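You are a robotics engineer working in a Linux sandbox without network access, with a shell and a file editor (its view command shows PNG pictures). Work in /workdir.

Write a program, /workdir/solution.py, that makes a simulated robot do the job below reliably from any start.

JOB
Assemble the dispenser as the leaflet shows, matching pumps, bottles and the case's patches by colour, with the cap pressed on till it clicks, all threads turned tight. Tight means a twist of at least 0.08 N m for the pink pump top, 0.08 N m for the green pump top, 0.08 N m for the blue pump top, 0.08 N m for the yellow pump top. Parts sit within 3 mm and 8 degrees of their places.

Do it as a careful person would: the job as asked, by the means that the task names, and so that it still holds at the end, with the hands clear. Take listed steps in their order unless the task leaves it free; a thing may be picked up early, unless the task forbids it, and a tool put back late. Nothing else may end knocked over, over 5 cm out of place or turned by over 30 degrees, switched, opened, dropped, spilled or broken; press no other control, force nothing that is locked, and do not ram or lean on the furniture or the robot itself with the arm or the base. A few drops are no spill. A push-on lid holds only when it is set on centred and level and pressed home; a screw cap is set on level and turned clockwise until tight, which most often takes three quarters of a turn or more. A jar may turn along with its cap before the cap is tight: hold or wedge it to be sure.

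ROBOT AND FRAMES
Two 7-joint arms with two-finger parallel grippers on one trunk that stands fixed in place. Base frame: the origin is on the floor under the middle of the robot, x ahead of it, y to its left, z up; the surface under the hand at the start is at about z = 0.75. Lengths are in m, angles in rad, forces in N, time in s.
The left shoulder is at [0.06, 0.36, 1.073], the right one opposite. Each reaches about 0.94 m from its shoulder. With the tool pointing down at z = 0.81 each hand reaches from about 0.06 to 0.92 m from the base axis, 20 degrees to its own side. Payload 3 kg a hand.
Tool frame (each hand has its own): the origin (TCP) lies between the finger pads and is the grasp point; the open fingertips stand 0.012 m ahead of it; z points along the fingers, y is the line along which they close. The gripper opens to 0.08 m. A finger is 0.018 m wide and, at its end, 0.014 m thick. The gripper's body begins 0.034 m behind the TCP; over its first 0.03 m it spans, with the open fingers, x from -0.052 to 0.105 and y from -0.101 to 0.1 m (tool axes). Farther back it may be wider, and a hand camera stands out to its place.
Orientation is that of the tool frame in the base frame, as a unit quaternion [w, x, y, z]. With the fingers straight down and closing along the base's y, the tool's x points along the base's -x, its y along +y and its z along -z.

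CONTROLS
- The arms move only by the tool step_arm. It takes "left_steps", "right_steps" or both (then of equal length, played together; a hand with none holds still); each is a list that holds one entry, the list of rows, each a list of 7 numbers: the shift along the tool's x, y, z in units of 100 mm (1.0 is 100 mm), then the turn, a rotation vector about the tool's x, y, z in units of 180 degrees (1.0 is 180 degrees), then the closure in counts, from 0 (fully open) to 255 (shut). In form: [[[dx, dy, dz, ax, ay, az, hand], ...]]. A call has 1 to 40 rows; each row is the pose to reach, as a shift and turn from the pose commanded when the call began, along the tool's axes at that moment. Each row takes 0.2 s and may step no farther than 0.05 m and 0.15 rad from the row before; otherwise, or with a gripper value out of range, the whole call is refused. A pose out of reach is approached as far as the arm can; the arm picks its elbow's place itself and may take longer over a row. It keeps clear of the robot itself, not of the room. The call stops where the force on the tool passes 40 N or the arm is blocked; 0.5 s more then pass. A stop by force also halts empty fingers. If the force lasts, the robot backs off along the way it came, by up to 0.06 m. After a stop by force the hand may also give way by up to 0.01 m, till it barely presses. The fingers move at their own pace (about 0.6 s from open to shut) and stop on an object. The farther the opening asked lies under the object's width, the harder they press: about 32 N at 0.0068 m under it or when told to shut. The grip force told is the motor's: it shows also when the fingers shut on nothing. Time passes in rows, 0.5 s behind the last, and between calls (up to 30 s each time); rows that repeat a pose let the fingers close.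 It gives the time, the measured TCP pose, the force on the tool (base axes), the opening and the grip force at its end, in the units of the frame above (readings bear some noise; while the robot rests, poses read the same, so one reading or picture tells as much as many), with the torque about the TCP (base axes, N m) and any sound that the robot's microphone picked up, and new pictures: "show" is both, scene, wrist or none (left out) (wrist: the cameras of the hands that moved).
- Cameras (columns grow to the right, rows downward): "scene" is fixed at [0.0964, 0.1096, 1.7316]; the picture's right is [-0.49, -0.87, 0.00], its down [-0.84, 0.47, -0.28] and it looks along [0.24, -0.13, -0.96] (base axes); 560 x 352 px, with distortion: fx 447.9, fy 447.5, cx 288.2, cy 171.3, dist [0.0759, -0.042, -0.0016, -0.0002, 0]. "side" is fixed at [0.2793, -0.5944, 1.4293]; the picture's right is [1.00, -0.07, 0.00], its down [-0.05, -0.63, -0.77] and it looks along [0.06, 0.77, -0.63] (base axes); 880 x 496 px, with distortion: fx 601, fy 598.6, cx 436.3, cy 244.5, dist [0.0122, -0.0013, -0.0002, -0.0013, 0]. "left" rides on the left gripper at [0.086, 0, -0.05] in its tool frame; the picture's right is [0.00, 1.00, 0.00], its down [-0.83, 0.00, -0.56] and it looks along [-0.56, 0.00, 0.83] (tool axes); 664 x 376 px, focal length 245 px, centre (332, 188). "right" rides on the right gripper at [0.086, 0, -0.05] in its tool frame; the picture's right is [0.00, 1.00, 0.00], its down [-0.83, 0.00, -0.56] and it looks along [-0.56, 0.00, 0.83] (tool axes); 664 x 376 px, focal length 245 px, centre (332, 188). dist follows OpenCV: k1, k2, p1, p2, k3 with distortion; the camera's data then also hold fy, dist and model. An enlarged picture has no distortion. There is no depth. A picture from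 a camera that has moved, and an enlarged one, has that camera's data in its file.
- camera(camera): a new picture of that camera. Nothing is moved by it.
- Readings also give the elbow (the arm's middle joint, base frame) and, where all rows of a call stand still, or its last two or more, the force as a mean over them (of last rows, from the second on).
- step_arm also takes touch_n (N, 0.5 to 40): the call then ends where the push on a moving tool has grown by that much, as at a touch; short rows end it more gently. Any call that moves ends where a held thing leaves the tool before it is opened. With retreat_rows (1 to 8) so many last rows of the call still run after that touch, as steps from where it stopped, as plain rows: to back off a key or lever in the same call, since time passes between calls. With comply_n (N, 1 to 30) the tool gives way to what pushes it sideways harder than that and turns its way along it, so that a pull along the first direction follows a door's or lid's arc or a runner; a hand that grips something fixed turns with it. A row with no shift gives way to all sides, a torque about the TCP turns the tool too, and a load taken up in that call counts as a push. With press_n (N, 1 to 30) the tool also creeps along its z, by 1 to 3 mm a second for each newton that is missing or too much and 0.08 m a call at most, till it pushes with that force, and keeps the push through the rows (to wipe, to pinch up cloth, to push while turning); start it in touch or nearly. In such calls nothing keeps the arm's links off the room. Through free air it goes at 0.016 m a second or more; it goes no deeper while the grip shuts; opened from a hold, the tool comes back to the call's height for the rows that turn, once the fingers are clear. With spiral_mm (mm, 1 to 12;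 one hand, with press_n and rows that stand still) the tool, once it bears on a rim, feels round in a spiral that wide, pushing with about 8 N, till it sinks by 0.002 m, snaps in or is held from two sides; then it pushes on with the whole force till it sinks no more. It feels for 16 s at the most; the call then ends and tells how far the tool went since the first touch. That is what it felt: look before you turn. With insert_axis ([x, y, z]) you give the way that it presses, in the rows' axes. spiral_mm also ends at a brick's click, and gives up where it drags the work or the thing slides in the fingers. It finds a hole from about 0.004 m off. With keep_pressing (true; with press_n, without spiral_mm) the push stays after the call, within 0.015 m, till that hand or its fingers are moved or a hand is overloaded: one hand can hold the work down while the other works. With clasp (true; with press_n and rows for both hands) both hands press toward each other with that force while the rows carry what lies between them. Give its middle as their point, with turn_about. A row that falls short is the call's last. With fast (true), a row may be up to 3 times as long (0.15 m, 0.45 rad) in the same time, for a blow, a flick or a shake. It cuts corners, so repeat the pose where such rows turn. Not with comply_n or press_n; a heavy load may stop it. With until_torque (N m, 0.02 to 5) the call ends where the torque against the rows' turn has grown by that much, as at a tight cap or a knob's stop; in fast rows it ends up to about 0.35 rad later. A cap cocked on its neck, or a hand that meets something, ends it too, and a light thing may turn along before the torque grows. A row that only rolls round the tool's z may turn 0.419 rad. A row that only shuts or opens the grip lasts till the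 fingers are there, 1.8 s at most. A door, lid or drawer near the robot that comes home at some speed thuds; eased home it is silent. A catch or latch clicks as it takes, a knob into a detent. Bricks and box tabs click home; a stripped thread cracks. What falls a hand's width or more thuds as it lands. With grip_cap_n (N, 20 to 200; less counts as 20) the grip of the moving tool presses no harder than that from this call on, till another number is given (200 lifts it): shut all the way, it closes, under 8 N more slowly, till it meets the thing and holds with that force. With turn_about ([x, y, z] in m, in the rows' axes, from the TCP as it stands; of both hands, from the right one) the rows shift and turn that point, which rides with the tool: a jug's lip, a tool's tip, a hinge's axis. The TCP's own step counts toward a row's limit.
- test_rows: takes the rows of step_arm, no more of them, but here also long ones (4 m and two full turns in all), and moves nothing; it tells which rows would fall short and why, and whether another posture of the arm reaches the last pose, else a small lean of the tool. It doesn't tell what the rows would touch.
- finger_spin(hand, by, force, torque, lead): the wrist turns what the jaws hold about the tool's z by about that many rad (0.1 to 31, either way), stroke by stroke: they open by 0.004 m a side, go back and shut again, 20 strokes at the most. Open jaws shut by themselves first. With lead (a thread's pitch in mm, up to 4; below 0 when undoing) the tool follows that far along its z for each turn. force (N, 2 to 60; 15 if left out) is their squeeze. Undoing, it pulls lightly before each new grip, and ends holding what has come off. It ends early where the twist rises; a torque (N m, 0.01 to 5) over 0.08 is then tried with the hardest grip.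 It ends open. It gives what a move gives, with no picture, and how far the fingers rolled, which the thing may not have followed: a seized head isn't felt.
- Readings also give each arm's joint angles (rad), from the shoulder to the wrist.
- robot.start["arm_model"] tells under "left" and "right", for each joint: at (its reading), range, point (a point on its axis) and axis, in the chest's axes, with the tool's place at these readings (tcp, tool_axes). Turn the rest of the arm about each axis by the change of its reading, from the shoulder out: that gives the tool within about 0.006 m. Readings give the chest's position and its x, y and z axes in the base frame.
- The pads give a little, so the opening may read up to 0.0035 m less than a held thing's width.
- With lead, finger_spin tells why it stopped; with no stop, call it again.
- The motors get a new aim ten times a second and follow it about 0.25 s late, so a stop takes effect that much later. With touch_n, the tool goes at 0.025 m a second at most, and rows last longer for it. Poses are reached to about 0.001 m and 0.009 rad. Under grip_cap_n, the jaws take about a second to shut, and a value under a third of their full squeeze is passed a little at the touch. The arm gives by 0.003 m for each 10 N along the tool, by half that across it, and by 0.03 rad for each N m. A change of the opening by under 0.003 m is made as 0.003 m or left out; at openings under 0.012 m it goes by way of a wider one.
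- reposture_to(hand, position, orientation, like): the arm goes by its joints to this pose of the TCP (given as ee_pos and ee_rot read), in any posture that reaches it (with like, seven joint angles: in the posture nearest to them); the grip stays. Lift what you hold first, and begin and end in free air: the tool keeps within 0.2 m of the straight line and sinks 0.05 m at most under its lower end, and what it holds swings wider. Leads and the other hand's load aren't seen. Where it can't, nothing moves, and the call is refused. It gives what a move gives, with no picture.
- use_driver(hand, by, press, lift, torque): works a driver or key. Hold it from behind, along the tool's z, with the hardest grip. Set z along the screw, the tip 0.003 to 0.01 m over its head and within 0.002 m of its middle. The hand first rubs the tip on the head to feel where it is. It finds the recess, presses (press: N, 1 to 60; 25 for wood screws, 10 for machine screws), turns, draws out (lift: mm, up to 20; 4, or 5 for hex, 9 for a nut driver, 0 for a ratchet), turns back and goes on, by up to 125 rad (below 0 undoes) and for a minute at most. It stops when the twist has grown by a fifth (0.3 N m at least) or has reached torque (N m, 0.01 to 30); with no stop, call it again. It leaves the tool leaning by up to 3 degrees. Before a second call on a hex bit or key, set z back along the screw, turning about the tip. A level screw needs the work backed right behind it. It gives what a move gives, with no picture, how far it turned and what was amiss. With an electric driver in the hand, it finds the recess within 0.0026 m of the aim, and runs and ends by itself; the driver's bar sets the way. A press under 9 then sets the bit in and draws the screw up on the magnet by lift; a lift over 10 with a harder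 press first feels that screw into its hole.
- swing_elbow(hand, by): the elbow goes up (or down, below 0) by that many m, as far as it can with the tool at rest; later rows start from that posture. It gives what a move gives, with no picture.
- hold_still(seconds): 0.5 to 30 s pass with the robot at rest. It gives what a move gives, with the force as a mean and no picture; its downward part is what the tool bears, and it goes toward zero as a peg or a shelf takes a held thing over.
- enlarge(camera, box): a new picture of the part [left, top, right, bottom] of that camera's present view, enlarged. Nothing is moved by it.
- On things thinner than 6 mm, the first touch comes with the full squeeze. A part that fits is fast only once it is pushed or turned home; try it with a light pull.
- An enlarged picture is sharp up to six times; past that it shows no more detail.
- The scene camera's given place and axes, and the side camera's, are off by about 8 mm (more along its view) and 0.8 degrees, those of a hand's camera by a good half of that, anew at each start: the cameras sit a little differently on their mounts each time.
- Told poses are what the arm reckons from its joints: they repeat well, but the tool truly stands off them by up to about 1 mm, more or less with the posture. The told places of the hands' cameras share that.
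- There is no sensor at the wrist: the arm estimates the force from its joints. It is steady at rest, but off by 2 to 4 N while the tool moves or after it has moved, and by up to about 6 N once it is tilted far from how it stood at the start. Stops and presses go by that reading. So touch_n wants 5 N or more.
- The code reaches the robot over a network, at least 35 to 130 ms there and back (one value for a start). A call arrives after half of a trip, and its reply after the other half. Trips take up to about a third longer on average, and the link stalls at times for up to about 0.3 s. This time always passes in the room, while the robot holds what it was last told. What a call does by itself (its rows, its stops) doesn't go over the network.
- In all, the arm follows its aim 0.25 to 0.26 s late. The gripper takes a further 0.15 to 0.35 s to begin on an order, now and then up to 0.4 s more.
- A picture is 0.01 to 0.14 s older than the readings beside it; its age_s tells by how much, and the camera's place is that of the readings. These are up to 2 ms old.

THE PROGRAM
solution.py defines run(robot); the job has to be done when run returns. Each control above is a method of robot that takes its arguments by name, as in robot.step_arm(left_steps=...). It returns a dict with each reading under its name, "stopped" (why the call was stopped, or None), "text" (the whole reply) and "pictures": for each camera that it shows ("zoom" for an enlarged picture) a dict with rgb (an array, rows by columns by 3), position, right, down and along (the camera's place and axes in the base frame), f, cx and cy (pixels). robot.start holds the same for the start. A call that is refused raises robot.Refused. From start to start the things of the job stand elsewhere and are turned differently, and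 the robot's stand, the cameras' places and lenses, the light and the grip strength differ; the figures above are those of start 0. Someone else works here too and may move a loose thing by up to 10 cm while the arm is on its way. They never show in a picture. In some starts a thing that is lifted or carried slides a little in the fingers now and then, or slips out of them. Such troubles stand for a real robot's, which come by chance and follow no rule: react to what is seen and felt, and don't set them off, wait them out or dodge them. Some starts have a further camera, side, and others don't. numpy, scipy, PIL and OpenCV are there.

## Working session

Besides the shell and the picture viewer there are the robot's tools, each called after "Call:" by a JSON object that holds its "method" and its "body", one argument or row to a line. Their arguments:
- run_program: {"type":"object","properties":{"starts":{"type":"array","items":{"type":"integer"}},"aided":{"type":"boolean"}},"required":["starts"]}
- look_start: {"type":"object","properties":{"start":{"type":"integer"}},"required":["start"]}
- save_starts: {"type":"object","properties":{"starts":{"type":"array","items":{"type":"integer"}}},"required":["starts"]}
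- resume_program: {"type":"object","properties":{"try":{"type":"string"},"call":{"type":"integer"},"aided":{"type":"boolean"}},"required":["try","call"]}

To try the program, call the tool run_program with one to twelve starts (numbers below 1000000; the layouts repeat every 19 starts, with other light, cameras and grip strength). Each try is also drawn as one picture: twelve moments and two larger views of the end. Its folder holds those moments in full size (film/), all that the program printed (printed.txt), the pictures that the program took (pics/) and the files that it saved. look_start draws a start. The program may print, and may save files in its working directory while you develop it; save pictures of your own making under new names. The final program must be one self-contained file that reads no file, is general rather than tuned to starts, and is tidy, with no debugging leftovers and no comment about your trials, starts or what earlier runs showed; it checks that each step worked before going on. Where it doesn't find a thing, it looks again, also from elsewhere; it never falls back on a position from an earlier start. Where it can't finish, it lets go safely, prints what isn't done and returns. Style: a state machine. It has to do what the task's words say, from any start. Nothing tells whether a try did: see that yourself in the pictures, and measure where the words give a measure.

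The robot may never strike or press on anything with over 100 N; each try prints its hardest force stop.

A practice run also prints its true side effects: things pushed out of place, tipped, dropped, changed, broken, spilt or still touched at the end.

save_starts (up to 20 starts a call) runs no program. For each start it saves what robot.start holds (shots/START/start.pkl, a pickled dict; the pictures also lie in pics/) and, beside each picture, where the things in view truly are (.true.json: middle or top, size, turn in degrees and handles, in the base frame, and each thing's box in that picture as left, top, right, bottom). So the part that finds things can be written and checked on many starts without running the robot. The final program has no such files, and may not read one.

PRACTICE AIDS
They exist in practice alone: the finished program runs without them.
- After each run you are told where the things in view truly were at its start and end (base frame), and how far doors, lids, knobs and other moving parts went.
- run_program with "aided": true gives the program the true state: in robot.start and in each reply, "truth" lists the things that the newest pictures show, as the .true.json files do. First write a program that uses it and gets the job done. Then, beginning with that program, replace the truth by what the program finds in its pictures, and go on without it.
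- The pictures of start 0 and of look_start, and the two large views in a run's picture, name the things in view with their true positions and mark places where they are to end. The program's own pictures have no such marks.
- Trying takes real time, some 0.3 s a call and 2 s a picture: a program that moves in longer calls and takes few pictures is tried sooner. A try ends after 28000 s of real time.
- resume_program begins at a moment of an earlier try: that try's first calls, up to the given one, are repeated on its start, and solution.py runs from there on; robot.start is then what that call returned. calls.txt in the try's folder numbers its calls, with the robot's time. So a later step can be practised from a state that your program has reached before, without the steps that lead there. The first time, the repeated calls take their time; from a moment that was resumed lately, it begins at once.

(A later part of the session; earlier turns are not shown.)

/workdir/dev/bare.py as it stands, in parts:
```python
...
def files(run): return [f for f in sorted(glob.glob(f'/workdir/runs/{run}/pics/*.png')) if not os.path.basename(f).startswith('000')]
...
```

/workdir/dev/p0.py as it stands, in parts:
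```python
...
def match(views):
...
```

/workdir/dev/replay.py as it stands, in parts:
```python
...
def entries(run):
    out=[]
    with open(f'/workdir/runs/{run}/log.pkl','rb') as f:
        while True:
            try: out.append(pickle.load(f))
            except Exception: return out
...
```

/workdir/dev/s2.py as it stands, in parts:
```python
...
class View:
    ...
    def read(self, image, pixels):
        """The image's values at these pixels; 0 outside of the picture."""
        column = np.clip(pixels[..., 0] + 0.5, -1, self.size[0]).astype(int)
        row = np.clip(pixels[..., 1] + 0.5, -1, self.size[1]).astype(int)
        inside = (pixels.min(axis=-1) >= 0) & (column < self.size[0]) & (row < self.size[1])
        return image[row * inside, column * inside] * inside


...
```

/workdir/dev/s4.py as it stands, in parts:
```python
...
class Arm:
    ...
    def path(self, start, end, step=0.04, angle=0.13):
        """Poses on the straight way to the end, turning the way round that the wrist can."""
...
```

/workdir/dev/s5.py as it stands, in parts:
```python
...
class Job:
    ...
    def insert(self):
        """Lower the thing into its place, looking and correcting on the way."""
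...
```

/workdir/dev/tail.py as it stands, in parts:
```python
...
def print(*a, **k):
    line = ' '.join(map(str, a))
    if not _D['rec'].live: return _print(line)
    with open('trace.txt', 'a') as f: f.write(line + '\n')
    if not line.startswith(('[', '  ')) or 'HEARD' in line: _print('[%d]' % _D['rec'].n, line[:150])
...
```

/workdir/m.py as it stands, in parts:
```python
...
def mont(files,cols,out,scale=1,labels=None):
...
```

View /tmp/a.png

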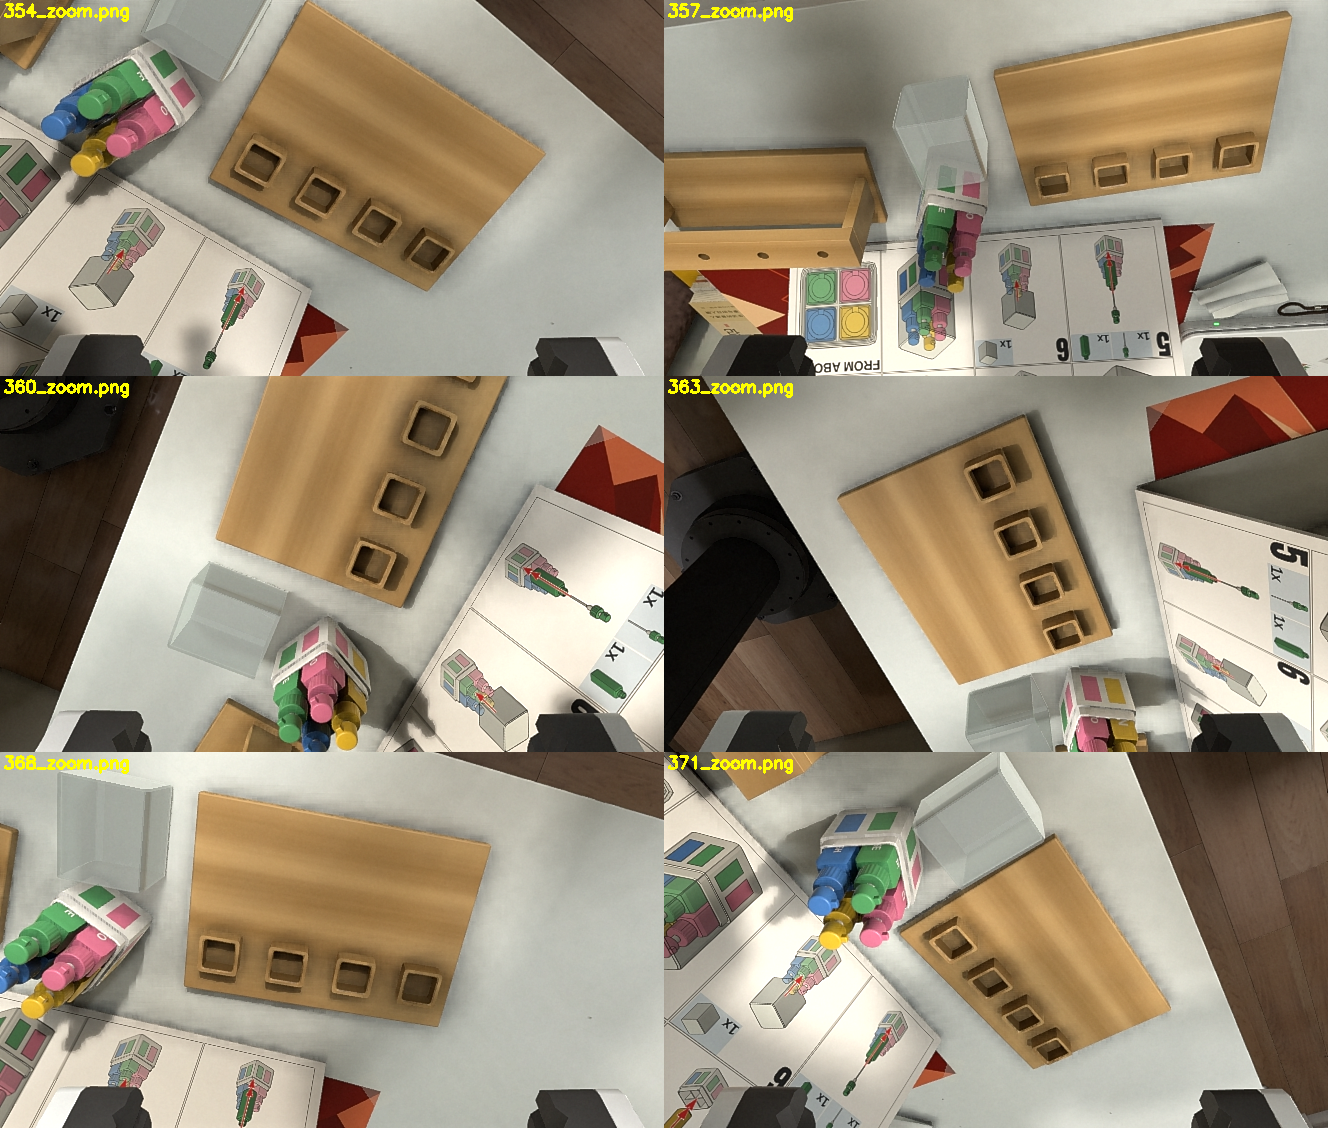

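```bash
cd /workdir; grep -n "finger_spin" runs/031_start30[4-9]/calls.txt | cut -c1-200; awk 'NR>=225 && NR<=275' runs/031_start306/calls.txt | tr '\n' ';' ; ls runs/031_start306; grep -n "finger_spin" -A1 runs/030_start2{47,48,50}/trace.txt | cut -c1-260 | head -30
```

```text
runs/031_start304/calls.txt:77:77 164.3 s finger_spin
runs/031_start304/calls.txt:138:138 288.6 s finger_spin
runs/031_start304/calls.txt:197:197 399.6 s finger_spin
runs/031_start304/calls.txt:254:254 510.7 s finger_spin
runs/031_start305/calls.txt:99:99 190.0 s finger_spin
runs/031_start305/calls.txt:155:155 304.4 s finger_spin
runs/031_start305/calls.txt:217:217 417.4 s finger_spin
runs/031_start305/calls.txt:300:300 567.4 s finger_spin
runs/031_start306/calls.txt:74:74 164.4 s finger_spin
runs/031_start306/calls.txt:132:132 280.9 s finger_spin
runs/031_start306/calls.txt:189:189 400.4 s finger_spin
runs/031_start306/calls.txt:326:326 631.5 s finger_spin
runs/031_start307/calls.txt:55:55 133.0 s finger_spin
runs/031_start307/calls.txt:112:112 244.1 s finger_spin
runs/031_start307/calls.txt:168:168 354.4 s finger_spin
runs/031_start307/calls.txt:271:271 528.9 s finger_spin
runs/031_start308/calls.txt:75:75 158.1 s finger_spin
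runs/031_start308/calls.txt:131:131 269.8 s finger_spin
runs/031_start308/calls.txt:190:190 385.8 s finger_spin
runs/031_start308/calls.txt:296:296 569.1 s finger_spin
runs/031_start309/calls.txt:55:55 135.4 s finger_spin
runs/031_start309/calls.txt:116:116 251.2 s finger_spin
runs/031_start309/calls.txt:178:178 364.6 s finger_spin
runs/031_start309/calls.txt:279:279 534.8 s finger_spin
225 456.5 s step_arm;226 456.7 s enlarge;227 459.3 s step_arm;228 462.1 s step_arm;229 463.9 s step_arm;230 464.1 s camera;231 464.2 s enlarge;232 466.1 s test_rows;233 468.4 s step_arm;234 469.4 s step_arm;235 469.5 s enlarge;236 471.1 s step_arm;237 471.2 s enlarge;238 472.4 s step_arm;239 474.0 s step_arm;240 475.3 s step_arm;241 476.7 s step_arm;242 476.9 s enlarge;243 479.6 s step_arm;244 481.6 s step_arm;245 481.7 s enlarge;246 482.9 s step_arm;247 484.0 s step_arm;248 485.0 s step_arm;249 487.2 s step_arm;250 488.6 s step_arm;251 490.5 s step_arm;252 490.6 s enlarge;253 491.0 s test_rows;254 493.6 s step_arm;255 495.1 s step_arm;256 496.1 s step_arm;257 496.2 s enlarge;258 497.8 s step_arm;259 497.9 s enlarge;260 499.1 s step_arm;261 500.7 s step_arm;262 502.2 s step_arm;263 503.4 s step_arm;264 503.6 s enlarge;265 505.0 s step_arm;266 505.1 s enlarge;267 506.6 s step_arm;268 506.8 s enlarge;269 507.8 s step_arm;270 509.8 s step_arm;271 511.1 s step_arm;272 512.9 s step_arm;273 513.0 s enlarge;274 513.4 s test_rows;275 515.2 s step_arm;calls.txt
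film
film.png
pics
printed.txt
solution.py
```

```bash
cd /workdir; export OMP_NUM_THREADS=1; awk 'NR>=158 && NR<=212' runs/031_start306/calls.txt | tr '\n' ';' ; echo; for r in 304 305 306 307 308 309 310 311 312 313; do awk '{ if ($4=="finger_spin") printf "%.1f ", $2-p; p=$2 } END {print ""}' runs/031_start$r/calls.txt; done; python3 - <<'E'
exec(open('/workdir/dev/bare.py').read())
run='031_start306'
fs=files(run)
sel=[f for f in fs if 160<=int(os.path.basename(f)[:3])<=212]
print([os.path.basename(f)[:5] for f in sel])
sel=sel[:16]
mont([np.clip(cv2.imread(f)*1.3,0,255).astype(np.uint8) for f in sel],4,'/tmp/a.png',scale=0.6,labels=[os.path.basename(f) for f in sel])
E
```

```text
158 317.8 s enlarge;159 318.2 s test_rows;160 321.7 s step_arm;161 322.8 s step_arm;162 322.9 s enlarge;163 324.5 s step_arm;164 324.6 s enlarge;165 325.9 s step_arm;166 327.7 s step_arm;167 329.1 s step_arm;168 331.2 s step_arm;169 331.3 s enlarge;170 335.7 s step_arm;171 336.7 s step_arm;172 336.8 s enlarge;173 338.0 s step_arm;174 341.5 s step_arm;175 341.6 s enlarge;176 342.9 s step_arm;177 343.9 s step_arm;178 346.4 s step_arm;179 347.7 s step_arm;180 349.5 s step_arm;181 349.7 s enlarge;182 355.4 s step_arm;183 356.5 s step_arm;184 356.6 s enlarge;185 358.1 s step_arm;186 358.2 s enlarge;187 359.4 s step_arm;188 361.1 s step_arm;189 400.4 s finger_spin;190 401.7 s step_arm;191 403.1 s step_arm;192 403.7 s test_rows;193 409.2 s step_arm;194 410.5 s step_arm;195 411.5 s step_arm;196 411.6 s enlarge;197 412.9 s step_arm;198 413.1 s enlarge;199 414.3 s step_arm;200 416.1 s step_arm;201 417.5 s step_arm;202 418.8 s step_arm;203 418.9 s enlarge;204 422.2 s step_arm;205 423.2 s step_arm;206 423.4 s enlarge;207 424.6 s step_arm;208 425.6 s step_arm;209 426.7 s step_arm;210 430.3 s step_arm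;211 430.4 s enlarge;212 431.6 s step_arm;
39.1 38.1 38.2 38.5 
38.3 38.8 38.3 37.9 
38.3 40.1 39.3 39.3 
38.1 38.2 37.8 38.0 
38.9 38.8 38.7 38.8 
39.9 39.1 39.3 40.4 
38.9 39.3 41.2 40.4 
38.3 38.3 40.4 39.2 
39.0 39.3 39.0 40.7 
40.3 39.2 40.7 41.5 
['162_z', '164_z', '170_z', '173_z', '176_z', '184_z', '188_z', '190_z', '196_z', '199_z', '202_z', '209_z', '212_z']
```

View /tmp/a.png

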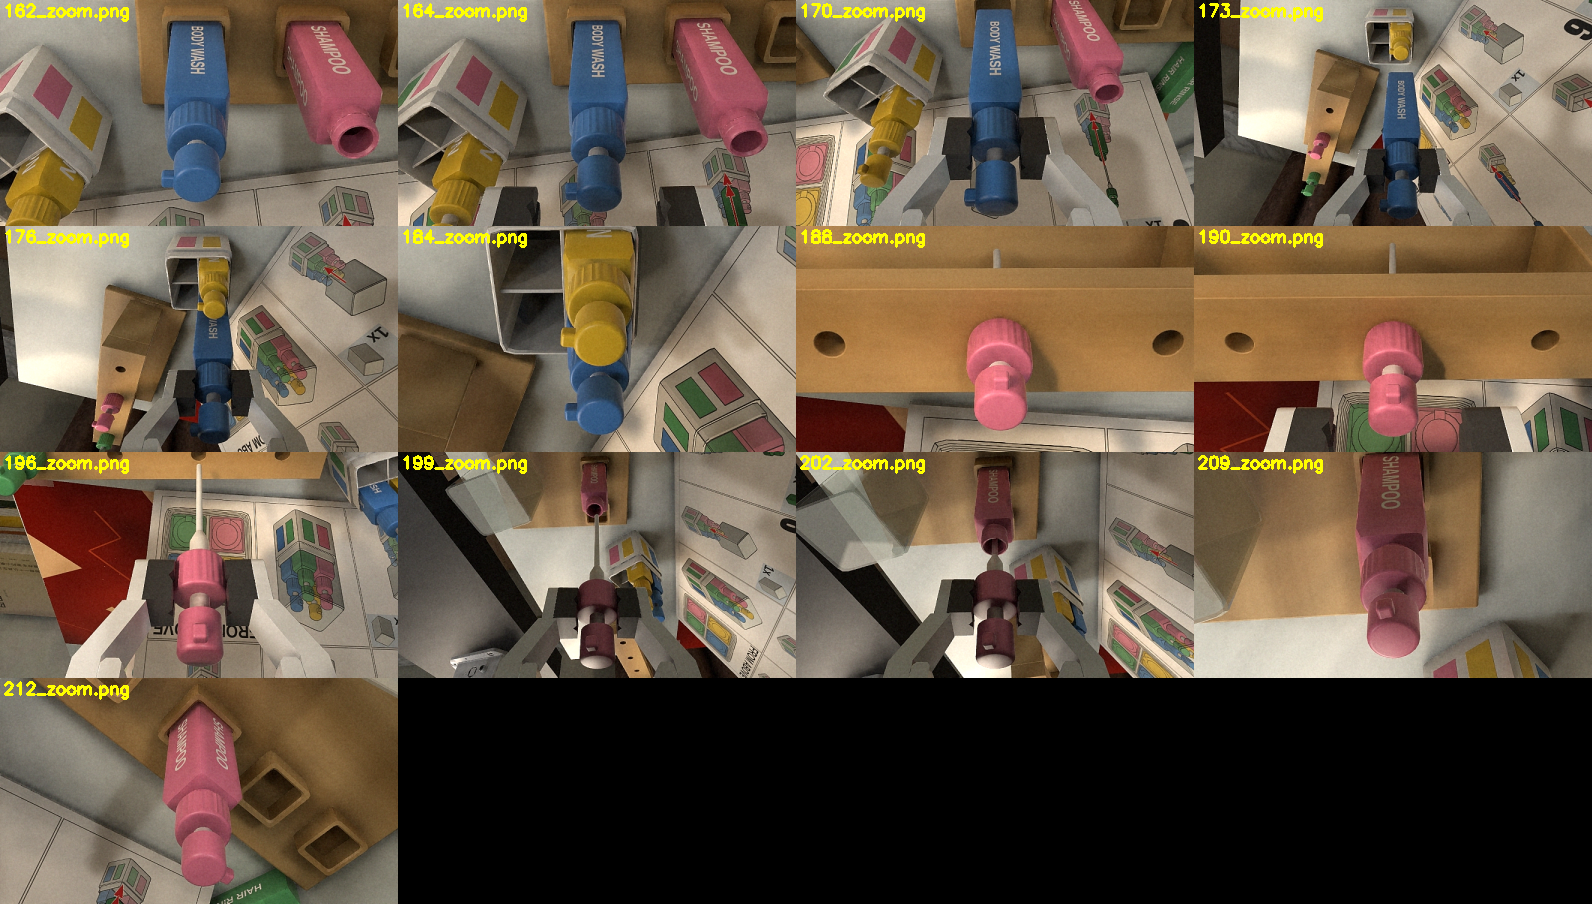

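```bash
cd /workdir; export OMP_NUM_THREADS=1; cat dev/replay.py | head -30; python3 - <<'E'
import sys,glob,os,re
sys.path.insert(0,'/workdir/dev')
import replay as R, numpy as np
w=lambda a,p=90:(a+p/2)%p-p/2
rows=[]
for run in sorted(glob.glob('/workdir/runs/030_*')+glob.glob('/workdir/runs/024_*')):
    run=os.path.basename(run)
    try: L=R.entries(run)
    except Exception as e: continue
    tr=open(f'/workdir/runs/{run}/trace.txt').read()
    st=[(int(a),b,c) for a,b,c in re.findall(r'\[(\d+) t=\d+ r=\d+\] (\w+): (.*)',tr)]
    def truth(i,name,back=True):
        for j in (range(i,-1,-1) if back else range(i,len(L))):
            e=L[j][2]
            if not isinstance(e,str):
                for x in e.get('truth') or []:
                    if x['name']==name: return x['yaw'],j
        return np.nan,-1
    for c in ('yellow','blue','pink','green'):
        P,B=c+' pump top',c+' travel bottle'
        ix={b:a for a,b,s in st if s==f'move the {c} pump'}
        sc=[a for a,b,s in st if s==f'screw the {c} pump tight' and b=='screw']
        if not sc or 'release' not in ix: continue
        held=truth(ix['release']-1,P); bot=truth(ix['release']-1,B)
        rel=truth(ix['check'],P,False); bot2=truth(ix['check'],B,False)
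        aft=truth(sc[-1]+4,P,False); bot3=truth(sc[-1]+4,B,False)
        rows.append((w(held[0]-bot[0]),w(rel[0]-held[0]),w(bot2[0]-bot[0]),w(rel[0]-bot2[0]),w(aft[0]-bot3[0])-w(rel[0]-bot2[0]),w(aft[0]-bot3[0])))
        if abs(rows[-1][-1])>4: print(run,c,np.round(rows[-1],1))
rows=np.array(rows); print(len(rows)); print('held-bot, pump turn at release, bottle turn, set-on, screw delta, final'); print(np.nanmedian(rows,0).round(1), (1.48*np.nanmedian(abs(rows-np.nanmedian(rows,0)),0)).round(1), np.nanstd(rows,0).round(1))
E
```

```text
"""python: R=Replay('014_start0'); R.run(until=110) -> R.fits (call, shape, guess, views, spread, others, result)"""
import sys,pickle,cv2,numpy as np,copy,io,contextlib
sys.path.insert(0,'/workdir'); from m import mont
class Stop(BaseException): pass
def entries(run):
    out=[]
    with open(f'/workdir/runs/{run}/log.pkl','rb') as f:
        while True:
            try: out.append(pickle.load(f))
            except Exception: return out
def pictures(run,L):
    import glob
    fs=[f for f in sorted(glob.glob(f'/workdir/runs/{run}/pics/*.png'),key=lambda f:int(f.split('/')[-1].split('_')[0])) if not f.split('/')[-1].startswith('000_')]
    calls=[i for i,(n,k,e) in enumerate(L) if i and not isinstance(e,str) and e['pictures']]
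    return dict(zip(calls,fs))
class Robot:
    replay=True
    class Refused(Exception): pass
    def __init__(s,run,until): s.L=entries(run); s.P=pictures(run,s.L); s.start=s.L[0][2]; s.n=0; s.until=until
    def __getattr__(s,name):
        if name.startswith('__'): raise AttributeError(name)
        def call(**kw):
            s.n+=1
            if s.n>s.until or s.n>=len(s.L): raise Stop()
            n,k,e=s.L[s.n]
            if {n,name}!={'camera','enlarge'} and n!=name: print('DIVERGED at',s.n,n,name,file=sys.stderr); raise Stop()
            if isinstance(e,str): raise s.Refused(e)
            e=dict(e)
            if e['pictures']:
                p=dict(list(e['pictures'].values())[0],rgb=cv2.imread(s.P[s.n])[...,::-1].copy()); e['pictures']={k:p for k in('left','right','zoom')}
024_start210 yellow [-5. -1.  0. -6.  1. -5.]
024_start215 pink [-5. -1.  0. -6.  0. -6.]
024_start227 yellow [5. 0. 0. 5. 0. 5.]
030_start248 yellow [-6.  0.  0. -6.  1. -5.]
030_start250 pink [-7.  0.  0. -7.  0. -7.]
030_start255 blue [-6. -1.  0. -7.  0. -7.]
030_start272 yellow [-5. -1.  0. -6.  0. -6.]
030_start291 yellow [-8.  0.  0. -8.  0. -8.]
030_start291 green [ 9.  0.  0.  9. -1.  8.]
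80
held-bot, pump turn at release, bottle turn, set-on, screw delta, final
[-1.  0.  0. -1.  0. -1.] [3. 0. 0. 3. 0. 3.] [2.8 0.6 0.3 2.8 1.  2.8]
```

```bash
cd /workdir; export OMP_NUM_THREADS=1; sed -n 1,200p dev/tail.py | head -70; grep -n "pink pump" -A3 runs/030_start250/trace.txt | cut -c1-250 | head -50
```

```text
# ======================= DEV TAIL (not part of the final program) =======================
import pickle, time, os
np.set_printoptions(precision=4, suppress=True, linewidth=200)
class _Rec:
    def __init__(s, robot):
        s._r = robot; s.Refused = robot.Refused; s.start = robot.start; s.truth = {}; s.n = 0; s.t = 0
        s.live = getattr(robot, 'replay', False) is not True; s.note('start', {}, robot.start)
    def dump(s, x):
        if s.live:
            with open('log.pkl', 'ab') as f: pickle.dump(x, f)
    def note(s, name, kw, r):
        for t in r.get('truth') or []: s.truth[t['name']] = t
        s.t = r.get('time_s', s.t); s.last = r
        if r.get('heard') and s.n: print('      HEARD', r['heard'], 'call', s.n)
        e = dict(r); e['pictures'] = {k: {a: b for a, b in v.items() if a != 'rgb'} for k, v in r.get('pictures', {}).items()}
        s.dump((name, kw, e))
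    def __getattr__(s, name):
        def call(**kw):
            s.n += 1
            if s.live and time.time() - _D['t0'] > 3300: raise SystemError('WATCHDOG')
            try: r = getattr(s._r, name)(**kw)
            except s.Refused as x:
                s.dump((name, kw, str(x))); raise
            s.note(name, kw, r); return r
        return call
_D = {}
def _err(thing, pose):
    rec = _D['rec']; n = thing.name
    key = {'board': 'bottle board', 'rack': 'pump rack', 'case': 'dispenser case', 'cap': 'dispenser cap'}.get(n) or n.replace('bottle', 'travel bottle').replace('pump', 'pump top')
    t = rec.truth.get(key)
    if pose is None: return 'none'
    s = '%s y%.0f t%.1f' % (pose.pos.round(4), pose.yaw / DEG, pose.tilt / DEG)
    if t is None: return s
    dz = {'bottle': 0.0445, 'pump': -0.0185, 'case': 0.03, 'cap': 0.0345, 'board': 0.013, 'rack': 0.044}[n.split()[-1]]
    e = (pose.apply(Z * dz) - t['centre']) / MM
    per = 360 if n.split()[-1] in ('pump', 'case', 'board', 'rack') else 90
    return s + ' ERR %s yaw %.0f tilt %s' % (e.round(1), wrap(pose.yaw / DEG - t['yaw'] - 90, per), t.get('tilt'))
def _wrap(cls, name, after):
    f = getattr(cls, name)
    @functools.wraps(f)
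    def g(*a, **k):
        r = f(*a, **k); after(r, *a, **k); return r
    setattr(cls, name, g)
def _state(name):
    f = getattr(Job, name)
    def g(job):
        rec = _D['rec']
        print('[%d t=%.0f r=%.0f] %s: %s' % (rec.n, rec.t, time.time() - _D['t0'], name, job.step), flush=True)
        if name in ('approach',) or (name == 'carry' and job.thing.held):
            g_ = job.grasp; a = job.arm
            if name == 'approach': p = job.grasp_pose(0); print('    grasp', g_.tool.pos, 'yaw %.0f lean %.0f w %.3f' % (a.yaw(p) / DEG, 180 - p.tilt / DEG, g_.width))
            else: p = job.tool_at(0); print('    goal', job.goal.pose.pos, 'yaw %.0f lean %.0f w %.4f' % (a.yaw(p) / DEG, 180 - p.tilt / DEG, a.opening))
        r = f(job)
        if name == 'survey':
            for t in job.table.all_things(): print('    ', t.name, _err(t, t.pose))
        return r
    setattr(Job, name, g)
for _n in ('prepare survey decide unwind change_arms approach drag grip carry insert ease_in press release check screw recover put_back let_go give_up finish').split():
    if hasattr(Job, _n): _state(_n)
_fit = fit
def fit(shape, guess, views, spread, others=(), pivot=None, axes=None):
    r = _fit(shape, guess, views, spread, others, pivot, axes); _D['q'] = r[1]
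    _D['qq'] = _D.get('qq', [])[-1:] + [round(r[1], 2)]
    if 'hook' in _D: _D['hook'](shape, guess, views, spread, others, r, pivot, axes)
    return r
def _m(r, table, thing, guess, views, *a, **k):
    if len(views) <= 3: print('    measure', thing.name, 'q %.2f' % r[1], 'moved', ((r[0].pos - guess.pos) / MM).round(1), _err(thing, r[0]))
_wrap(Table, 'measure', _m)
16:     pink pump [ 0.437  -0.2068  0.838 ] y3 t0.0 ERR [1.  0.2 0.5] yaw -0 tilt 0
17-     green pump [ 0.4421 -0.3147  0.838 ] y3 t0.0 ERR [1.1 0.3 0.5] yaw -0 tilt 0
18-     cap [0.4036 0.0853 0.762 ] y77 t0.0 ERR [-0.4  0.3  0.5] yaw -0 tilt 0
19-[24 t=25 r=357] decide: look over the table
--
126:[138 t=273 r=646] approach: move the pink pump
127-    grasp [0.     0.     0.0142] yaw -42 lean 0 w 0.019
128:    measure pink pump q 0.91 moved [0.2 0.1 0. ] [ 0.4372 -0.2067  0.838 ] y3 t0.0 ERR [1.2 0.3 0.5] yaw 1 tilt 0
129:    measure pink pump q 0.83 moved [-0.   0.1  0. ] [ 0.4371 -0.2066  0.838 ] y3 t0.0 ERR [1.1 0.4 0.5] yaw 1 tilt 0
130:[143 t=279 r=652] grip: move the pink pump
131-    feel False left [ 0.9  0.3 -0.3] [1.4, -1.6, 2.1]
132:[146 t=283 r=656] carry: move the pink pump
133-    goal [0.495  0.0865 0.844 ] yaw 43 lean 0 w 0.0186
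134-    load q 0.8 0.84 in hand [ 0.2  0.2 13.8] [ 0.4377 -0.2059  0.92  ] y3 t0.4 ERR [ 0.6  0.1 -0.5] yaw 5 tilt 1
135:[150 t=290 r=669] insert: move the pink pump
136-    load q 0.81 0.33 in hand [ 0.2  0.3 13.7] [0.495  0.0854 0.9289] y89 t0.3 ERR [-1.   0.5  0.4] yaw 5 tilt 1
137-    measure pink bottle q 1.05 moved [-1.4 -1.1  0. ] [0.4936 0.0854 0.762 ] y90 t0.0 ERR [-0.4 -0.6  0.5] yaw -1 tilt 0
138-    settle miss [0.5 0.1 0.1]
--
144:[159 t=301 r=690] ease_in: move the pink pump
145:[159 t=301 r=690] release: move the pink pump
146:[161 t=304 r=693] check: move the pink pump
147:    measure pink pump q 0.64 moved [0.7 0.4 1.1] [0.4938 0.0859 0.8451] y88 t1.0 ERR [-1.5 -0.3  0.6] yaw 4 tilt 0
148:[162 t=304 r=693] decide: move the pink pump
149:[162 t=304 r=694] approach: screw the pink pump tight
150-    grasp [0.    0.    0.096] yaw 30 lean 0 w 0.019
151-    measure pink bottle q 0.95 moved [1.5 1.2 0. ] [0.4946 0.0867 0.762 ] y-89 t0.0 ERR [-0.4  0.7  0.5] yaw -0 tilt 0
152-    measure pink bottle q 0.94 moved [0.1 0.  0. ] [0.4947 0.0867 0.762 ] y-90 t0.0 ERR [-0.3  0.7  0.5] yaw -1 tilt 0
153:[167 t=309 r=699] screw: screw the pink pump tight
154-    feel False left [-0.3  0.2  0.4] [0.3, -1.1, 1.9]
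155-    spin the twist at the wrist rose to the torque asked for 9.739 5 [0.4927 0.087  0.8561]
156:[172 t=354 r=749] decide: screw the pink pump tight
157-[173 t=354 r=750] approach: move the pink bottle to the case
158-    grasp [0.     0.     0.0922] yaw -90 lean 0 w 0.019
159-    measure pink bottle q 0.96 moved [-1.  -1.7  0. ] [0.4937 0.085  0.762 ] y-92 t0.0 ERR [ 0.7 -1.   0.5] yaw -0 tilt 0
```

```bash
cd /workdir; export OMP_NUM_THREADS=1; cat > /tmp/roll.py <<'E'
import sys,glob,os,re
sys.path.insert(0,'/workdir/dev')
import replay as R, numpy as np
from scipy.spatial.transform import Rotation as Rot
w=lambda a,p=90:(a+p/2)%p-p/2
rows=[]
for run in sorted(glob.glob('/workdir/runs/030_*')+glob.glob('/workdir/runs/024_*')+glob.glob('/workdir/runs/022_*')+glob.glob('/workdir/runs/020_*')+glob.glob('/workdir/runs/018_*')):
    run=os.path.basename(run)
    try: L=R.entries(run); tr=open(f'/workdir/runs/{run}/trace.txt').read()
    except Exception as e: continue
    st=[(int(a),b,c) for a,b,c in re.findall(r'\[(\d+) t=\d+ r=\d+\] (\w+): (.*)',tr)]
    def truth(i,name,back=True):
        for j in (range(i,-1,-1) if back else range(i,len(L))):
            e=L[j][2]
            if not isinstance(e,str):
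                for x in e.get('truth') or []:
                    if x['name']==name: return x
    for k,(a,b,s) in enumerate(st[:-2]):
        if b=='grip' and s.endswith('pump') and st[k+1][1]=='carry':
            P=s.split()[2]+' pump top'; t0=truth(a,P); t1=truth(st[k+1][0]+1,P,False)
            if not t0 or not t1 or t0.get('tilt',0)>3: continue
            e=L[st[k+1][0]][2]; side='left'
            if L[st[k+1][0]][1].get('left_steps') is None: side='right'
            q=e[side+'_ee_rot']; Rm=Rot.from_quat([*q[1:],q[0]]).as_matrix()
            ty=np.degrees(np.arctan2(Rm[1,1],Rm[0,1]))-90
            lean=np.degrees(np.arccos(-Rm[2,2]))
            rows.append((w(ty-(t0['yaw']+90),360),w(t1['yaw']-t0['yaw'],360),lean,e[side+'_grip_width']*1000))
rows=np.array(rows); print(len(rows))
for y in sorted(set(np.round(rows[:,0]/15)*15)):
    m=abs(rows[:,0]-y)<7.5
    print(y,m.sum(),'mean %.1f sd %.1f'%(rows[m,1].mean(),rows[m,1].std()),np.round(rows[m,1]).astype(int).tolist(),'w',np.round(np.median(rows[m,3]),1),'lean',np.unique(np.round(rows[m,2]/5)*5))
E
python3 /tmp/roll.py
```

```text
174
-165.0 2 mean 0.0 sd 0.0 [0, 0] w 18.7 lean [0.]
-150.0 21 mean -0.2 sd 0.6 [0, 0, 0, -1, 0, 0, 0, 0, 0, -1, 0, 0, -1, 0, -2, 0, 0, 0, 0, 0, 1] w 19.0 lean [0.]
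-135.0 4 mean 0.8 sd 1.9 [0, -1, 4, 0] w 18.8 lean [0.]
-120.0 12 mean -0.5 sd 1.0 [-3, 0, 0, 0, 0, -1, -2, 0, 0, 0, 0, 0] w 18.7 lean [0.]
-105.0 5 mean 0.0 sd 0.0 [0, 0, 0, 0, 0] w 18.9 lean [0.]
-90.0 8 mean -0.1 sd 0.3 [0, 0, 0, 0, 0, -1, 0, 0] w 18.6 lean [0.]
-75.0 2 mean -1.0 sd 0.0 [-1, -1] w 18.8 lean [0.]
-60.0 12 mean 0.5 sd 0.6 [0, 0, 1, 1, 0, 1, 1, 0, 0, 0, 0, 2] w 18.7 lean [ 0. 15.]
-45.0 12 mean -0.7 sd 1.1 [0, 0, -1, -1, 0, 0, -1, 0, -1, -4, 0, 0] w 18.7 lean [ 0. 35. 40. 45.]
-30.0 19 mean 0.2 sd 0.4 [0, 0, 0, 1, 0, 0, 0, 0, 0, 1, 0, 0, 0, 0, 1, 0, 0, 0, 0] w 18.8 lean [ 0. 15. 30. 45.]
-0.0 15 mean 0.0 sd 0.0 [0, 0, 0, 0, 0, 0, 0, 0, 0, 0, 0, 0, 0, 0, 0] w 18.9 lean [ 0. 40.]
15.0 21 mean 0.2 sd 0.4 [1, 0, 0, 0, 0, 0, 0, 0, 1, 0, 0, 0, 0, 0, 0, 1, 0, 0, 1, 1, 0] w 18.6 lean [0.]
30.0 29 mean 0.0 sd 0.9 [-4, -1, 0, -1, 0, 1, 0, 0, 0, 0, 0, 0, 0, 0, 0, 1, 0, 0, 0, 0, 0, 0, 0, 0, 0, 1, 1, 1, 1] w 18.9 lean [ 0. nan]
45.0 5 mean 0.0 sd 1.1 [1, 0, -2, 0, 1] w 18.7 lean [0.]
135.0 2 mean 0.0 sd 0.0 [0, 0] w 18.9 lean [15.]
150.0 5 mean 0.0 sd 0.0 [0, 0, 0, 0, 0] w 18.7 lean [15.]/tmp/roll.py:26: RuntimeWarning: invalid value encountered in arccos
  lean=np.degrees(np.arccos(-Rm[2,2]))
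```

```bash
cd /workdir; export OMP_NUM_THREADS=1; cat > /tmp/roll2.py <<'E'
import sys,glob,os,re
import numpy as np
rows=[]
for run in sorted(glob.glob('/workdir/runs/030_*')+glob.glob('/workdir/runs/024_*')+glob.glob('/workdir/runs/022_*')+glob.glob('/workdir/runs/020_*')):
    tr=open(run+'/trace.txt').read()
    parts=re.split(r'\n(?=\[\d+ t=)',tr)
    for k,p in enumerate(parts):
        m=re.match(r'\[\d+ .*?\] approach: move the (\w+) pump',p)
        if not m: continue
        seq=parts[k:k+8]; names=[re.match(r'\[.*?\] (\w+)',s).group(1) for s in seq]
        if names[:4]!=['approach','grip','carry','insert'] or 'check' not in names: continue
        y=lambda s,pat:[int(x) for x in re.findall(pat+r'.*? yaw (-?\d+) tilt',s)]
        try:
            a=y(seq[0],'measure')[-1]; c=y(seq[2],'load')[-1]; i=y(seq[3],'load')[-1]; b=y(seq[3],r'measure \w+ bottle'); ch=y(seq[names.index('check')],'measure')[0]
            rows.append((a,c,i,b[0],b[-1],ch))
        except IndexError: continue
        if abs(ch-b[-1])>4 or abs(i-b[-1])>4: print(os.path.basename(run),m.group(1),rows[-1],re.findall(r'yaw -?\d+ lean \d+',seq[0]+seq[2]))
rows=np.array(rows); print(len(rows),'approach, carry, aim, bottle first, bottle last, check'); print(rows.mean(0).round(1),rows.std(0).round(1))
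E
python3 /tmp/roll2.py; grep -n "def strain" -B2 -A22 dev/s4.py | head -60; grep -n "def settle" -A12 dev/s4.py
```

```text
020_start101 yellow (0, 0, 18, -1, 1, 18) ['yaw -6 lean 38', 'yaw -84 lean 38']
020_start104 blue (0, 3, 3, -1, -1, 4) ['yaw -116 lean 0', 'yaw 57 lean 0']
022_start132 yellow (0, 0, 0, 2, 4, -1) ['yaw 19 lean 0', 'yaw -154 lean 0']
022_start135 green (0, 0, -10, 0, -1, -10) ['yaw 6 lean 0', 'yaw -97 lean 1']
022_start139 blue (0, 0, 0, -2, -4, 1) ['yaw -36 lean 15', 'yaw -27 lean 15']
022_start139 pink (0, 0, 0, -2, -7, 0) ['yaw -36 lean 30', 'yaw 66 lean 30']
022_start139 green (0, 0, 0, 2, 9, 0) ['yaw -51 lean 45', 'yaw -130 lean 45']
022_start143 yellow (-1, -1, -2, 0, 3, -2) ['yaw -58 lean 0', 'yaw 42 lean 0']
024_start215 green (0, 0, 0, 4, 6, 1) ['yaw -51 lean 38', 'yaw -132 lean 38']
024_start227 yellow (0, 0, -2, 3, 4, -3) ['yaw 34 lean 0', 'yaw -140 lean 0']
030_start248 green (0, -4, -4, 0, 1, -5) ['yaw -137 lean 0', 'yaw 41 lean 0']
030_start250 pink (1, 5, 4, -1, -1, 4) ['yaw -42 lean 0', 'yaw 43 lean 0']
030_start253 yellow (1, 1, 1, -5, -2, -7) ['yaw -5 lean 38', 'yaw -89 lean 38']
030_start255 blue (0, 0, 3, 0, -1, 4) ['yaw -114 lean 0', 'yaw 51 lean 0']
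030_start265 yellow (0, 1, 0, 4, 5, 0) ['yaw 34 lean 0', 'yaw -142 lean 0']
030_start265 pink (-1, 0, -1, 2, 6, -1) ['yaw 4 lean 0', 'yaw -168 lean 0']
030_start272 green (0, 1, 0, 5, 6, 1) ['yaw -51 lean 38', 'yaw -132 lean 38']
030_start291 yellow (1, 0, 1, -6, -5, 1) ['yaw -5 lean 38', 'yaw -90 lean 38']
030_start291 green (1, 1, 0, 4, 11, 0) ['yaw -50 lean 38', 'yaw -133 lean 38']
144 approach, carry, aim, bottle first, bottle last, check
[0.  0.  0.1 0.1 0.8 0.1] [0.4 0.8 2.1 2.  2.4 2.3]
71-        return np.vstack([pose.apply(HAND_POINTS), self.posture(pose)[0] + block((-60, 0, 60), (-60, 0, 60), [-60])])
72-
73:    def strain(self, pose):
74-        """A cost for how awkward the tool's pose is; infinite where it is out of reach."""
75-        if pose.axis[2] > -np.cos(54 * DEG) or abs(pose.rot[2, 1]) > 0.4:
76-            return np.inf
77-        wrist, inward, aside = self.posture(pose)
78-        reach, span = np.linalg.norm(wrist - self.shoulder), np.linalg.norm((wrist - self.shoulder)[:2])
79-        yaw = self.yaw(pose)
80-        roll = abs(yaw - heading(pose.pos - self.shoulder) - self.roll_middle)
81-        if span < 0.21 or reach > 0.716 or inward < -0.6 or roll > self.ROLL_RANGE:
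82-            return np.inf
83-        return (40 * max(0, reach - 0.67) + 25 * max(0, 0.28 - span) + 3 * max(0, 0.2 - inward)
84-                + 0.8 * abs(aside) + 0.1 * abs(yaw) + max(0, roll - 2.3))
85-
86-    def path(self, start, end, step=0.04, angle=0.13):
87-        """Poses on the straight way to the end, turning the way round that the wrist can."""
88-        first, last = self.yaw(start), self.yaw(end)
89-        lean = turn(-Z * first) @ start.rot
90-        bend = turn_vector(turn(-Z * last) @ end.rot @ lean.T)
91-        count = np.ceil(max(np.linalg.norm(end.pos - start.pos) / step,
92-                            (abs(last - first) + np.linalg.norm(bend)) / angle, 1e-6))
93-        return [Pose(start.pos + (end.pos - start.pos) * t,
94-                     turn(Z * (first + (last - first) * t)) @ turn(bend * t) @ lean)
95-                for t in np.arange(1, count + 1) / count]
132:    def settle(self, target, tolerance):
133-        """Go to the target and correct what remains across the table, as far as the arm can."""
134-        self.go(target, step=0.02)
135-        for _ in range(3):
136-            miss = self.pose.pos - target.pos
137-            if np.linalg.norm(miss[:2]) < tolerance:
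138-                break
139-            self.go(target.shifted(0.3 * miss))
140-
141-    def feel(self, target, force=6, step=4 * MM):
142-        """Move slowly till the target or a touch."""
143-        return self.follow(self.path(self.pose, target, step), touch_n=force)
144-
```

```bash
cd /workdir; export OMP_NUM_THREADS=1; cat > /tmp/roll3.py <<'E'
import sys,glob,os,re
sys.path.insert(0,'/workdir/dev')
import replay as R, numpy as np
w=lambda a,p=90:(a+p/2)%p-p/2
rows=[]
for run in sorted(glob.glob('/workdir/runs/030_*')+glob.glob('/workdir/runs/024_*')+glob.glob('/workdir/runs/022_*')+glob.glob('/workdir/runs/020_*')):
    run=os.path.basename(run)
    try: L=R.entries(run); tr=open(f'/workdir/runs/{run}/trace.txt').read()
    except Exception as e: continue
    st=[(int(a),b,c) for a,b,c in re.findall(r'\[(\d+) t=\d+ r=\d+\] (\w+): (.*)',tr)]
    def truth(i,name,back=True):
        for j in (range(i,-1,-1) if back else range(i,len(L))):
            e=L[j][2]
            if not isinstance(e,str):
                for x in e.get('truth') or []:
                    if x['name']==name: return x
    for k,(a,b,s) in enumerate(st[:-2]):
        if b=='release' and s.endswith('pump'):
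            B=truth(a,s.split()[2]+' travel bottle'); bo=truth(a,'bottle board')
            pre=tr[:tr.index(f'[{a} t=')]
            est=re.findall(r'board .*?\] y(-?\d+) t',pre)[-1]
            rows.append((w(B['yaw']-bo['yaw']),w(B['yaw']-int(est))))
rows=np.array(rows); print(len(rows),rows.mean(0),rows.std(0)); 
for c in (0,1): print(np.unique(np.round(rows[:,c]),return_counts=True))
E
python3 /tmp/roll3.py
```

```text
144 [ 0.04166667 -0.15972222] [0.33071891 0.74221136]
(array([-1.,  0.,  1.,  2.]), array([  4, 131,   8,   1]))
(array([-4., -3., -2., -1.,  0.,  1.]), array([  2,   2,   2,  15, 113,  10]))
```

```bash
cd /workdir; for d in runs/0{17,18,20,23,24,25,30,31}_*; do f=$d/printed.txt; s=$(grep -h "left the tool\|slipped out" $f | sed 's/.*Setback (\([^)]*\)).*/\1/' | tr '\n' ';'); [ -n "$s" ] && echo "$d $s $(tail -1 $f | cut -c1-50)"; done; ls -d runs/0{17,18,20,23,24,25,30,31}_* | wc -l; sed -n 70,140p dev/tail.py
```

```text
runs/018_start27 move the green bottle;move the green bottle;move the green bottle; [530] END calls 530 t=869 r=1418
runs/020_start105 move the green bottle; [379] END calls 379 t=691 r=1106
runs/024_start210 move the green bottle;move the green bottle; [428] END calls 428 t=900 r=2109
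runs/024_start211 move the green bottle; [408] END calls 408 t=827 r=2021
runs/024_start212 move the green bottle; [360] END calls 360 t=738 r=1941
runs/025_start248 move the pink bottle; Not done: the pink pump is not screwed tight; the 
runs/025_start250 move the yellow pump;move the green bottle; The dispenser is assembled.
runs/030_start265 move the blue bottle; [402] END calls 402 t=754 r=1200
runs/031_start310 move the cap to the case; Not done: the cap is not pressed on.
runs/031_start313 move the yellow bottle; The dispenser is assembled.
72
_wrap(Table, 'measure', _m)
_wrap(Job, 'sight_load', lambda r, job, *a: print('    load q', *_D['qq'], 'in hand', (job.thing.place.pos / MM).round(1), _err(job.thing, job.thing.pose)))
_wrap(Arm, 'settle', lambda r, arm, target, *a: print('    settle miss', ((arm.pose.pos - target.pos) / MM).round(1)))
_wrap(Arm, 'feel', lambda r, arm, target, *a, **k: print('    feel', bool(r), 'left', ((arm.pose.pos - target.pos) / MM).round(1), arm.reading[arm.name + '_wrist_force']))
_wrap(Arm, 'reaches', lambda r, *a: r or print('    not reachable', str(_D['rec'].last.get(a[0].name + ' hand would fall short'))[:200]))
_wrap(Arm, 'call', lambda r, arm, control, **k: control == 'finger_spin' and print('    spin', r['stopped'], r.get('fingers rolled'), r.get('strokes'), arm.pose.pos))
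DROP = {}
_in_case = Job.in_case; _skipped = set(); _decide = Job.decide
Job.in_case = lambda job, colour: _in_case(job, colour) or colour in _skipped
def _skipping_decide(job):
    if DROP and not job.load and job.thing is not None and job.setbacks[job.step] >= 4:
        print('SKIP', job.step)
        if job.thing.colour is None: return job.give_up
        _skipped.add(job.thing.colour); job.step = 'skip'
    if _skipped and job.clicked: return job.give_up
    return _decide(job)
Job.decide = _skipping_decide
_play = Arm.play
def _dropping_play(arm, rows, **options):
    d = _D.get('drop')
    if not d or options or len(rows) < 5 or not _D['rec'].live: return _play(arm, rows, **options)
    _D['drop'] = None; k = max(1, int(d * (len(rows) - 1))); c = max(0, int(255 * (1 - (arm.opening + 0.012) / 0.08)))
    print('DROP', _D['job'].thing.name, 'row', k, 'of', len(rows))
    _play(arm, rows[:k] + [r[:6] + [c] for r in (rows + rows[-1:] * 3)[k:k + 4]][:40 - k]); _play(arm, [[0] * 6 + [255]] * 2)
    return 'the held thing left the tool'
Arm.play = _dropping_play
_travel = Job.travel
def _dropping_travel(job, target):
    _D['job'] = job; rng = _D['rng']; kind = job.thing.name.split()[-1] if not job.table.is_dispenser(job.thing) else 'dispenser'
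    if job.load and _D['drops'] < DROP.get('most', 0) and rng.random() < DROP.get(kind, 0) and job.setbacks[job.step] == 0:
        _D['drop'] = rng.uniform(0.15, 1); _D['drops'] += 1
    try: _travel(job, target)
    finally: _D['drop'] = None
Job.travel = _dropping_travel
_run = run
_print = print; _brief = []
def print(*a, **k):
    line = ' '.join(map(str, a))
    if not _D['rec'].live: return _print(line)
    with open('trace.txt', 'a') as f: f.write(line + '\n')
    if not line.startswith(('[', '  ')) or 'HEARD' in line: _print('[%d]' % _D['rec'].n, line[:150])
def run(robot):
    _D['t0'] = time.time(); _D['rec'] = _Rec(robot); _D['drops'] = 0
    _D['rng'] = np.random.default_rng(int(robot.start['pictures']['scene'].get('rgb', Z).sum()))
    _run(_D['rec'])
    if _D['rec'].live:
        print('END calls %d t=%.0f r=%.0f' % (_D['rec'].n, _D['rec'].t, time.time() - _D['t0']))
```

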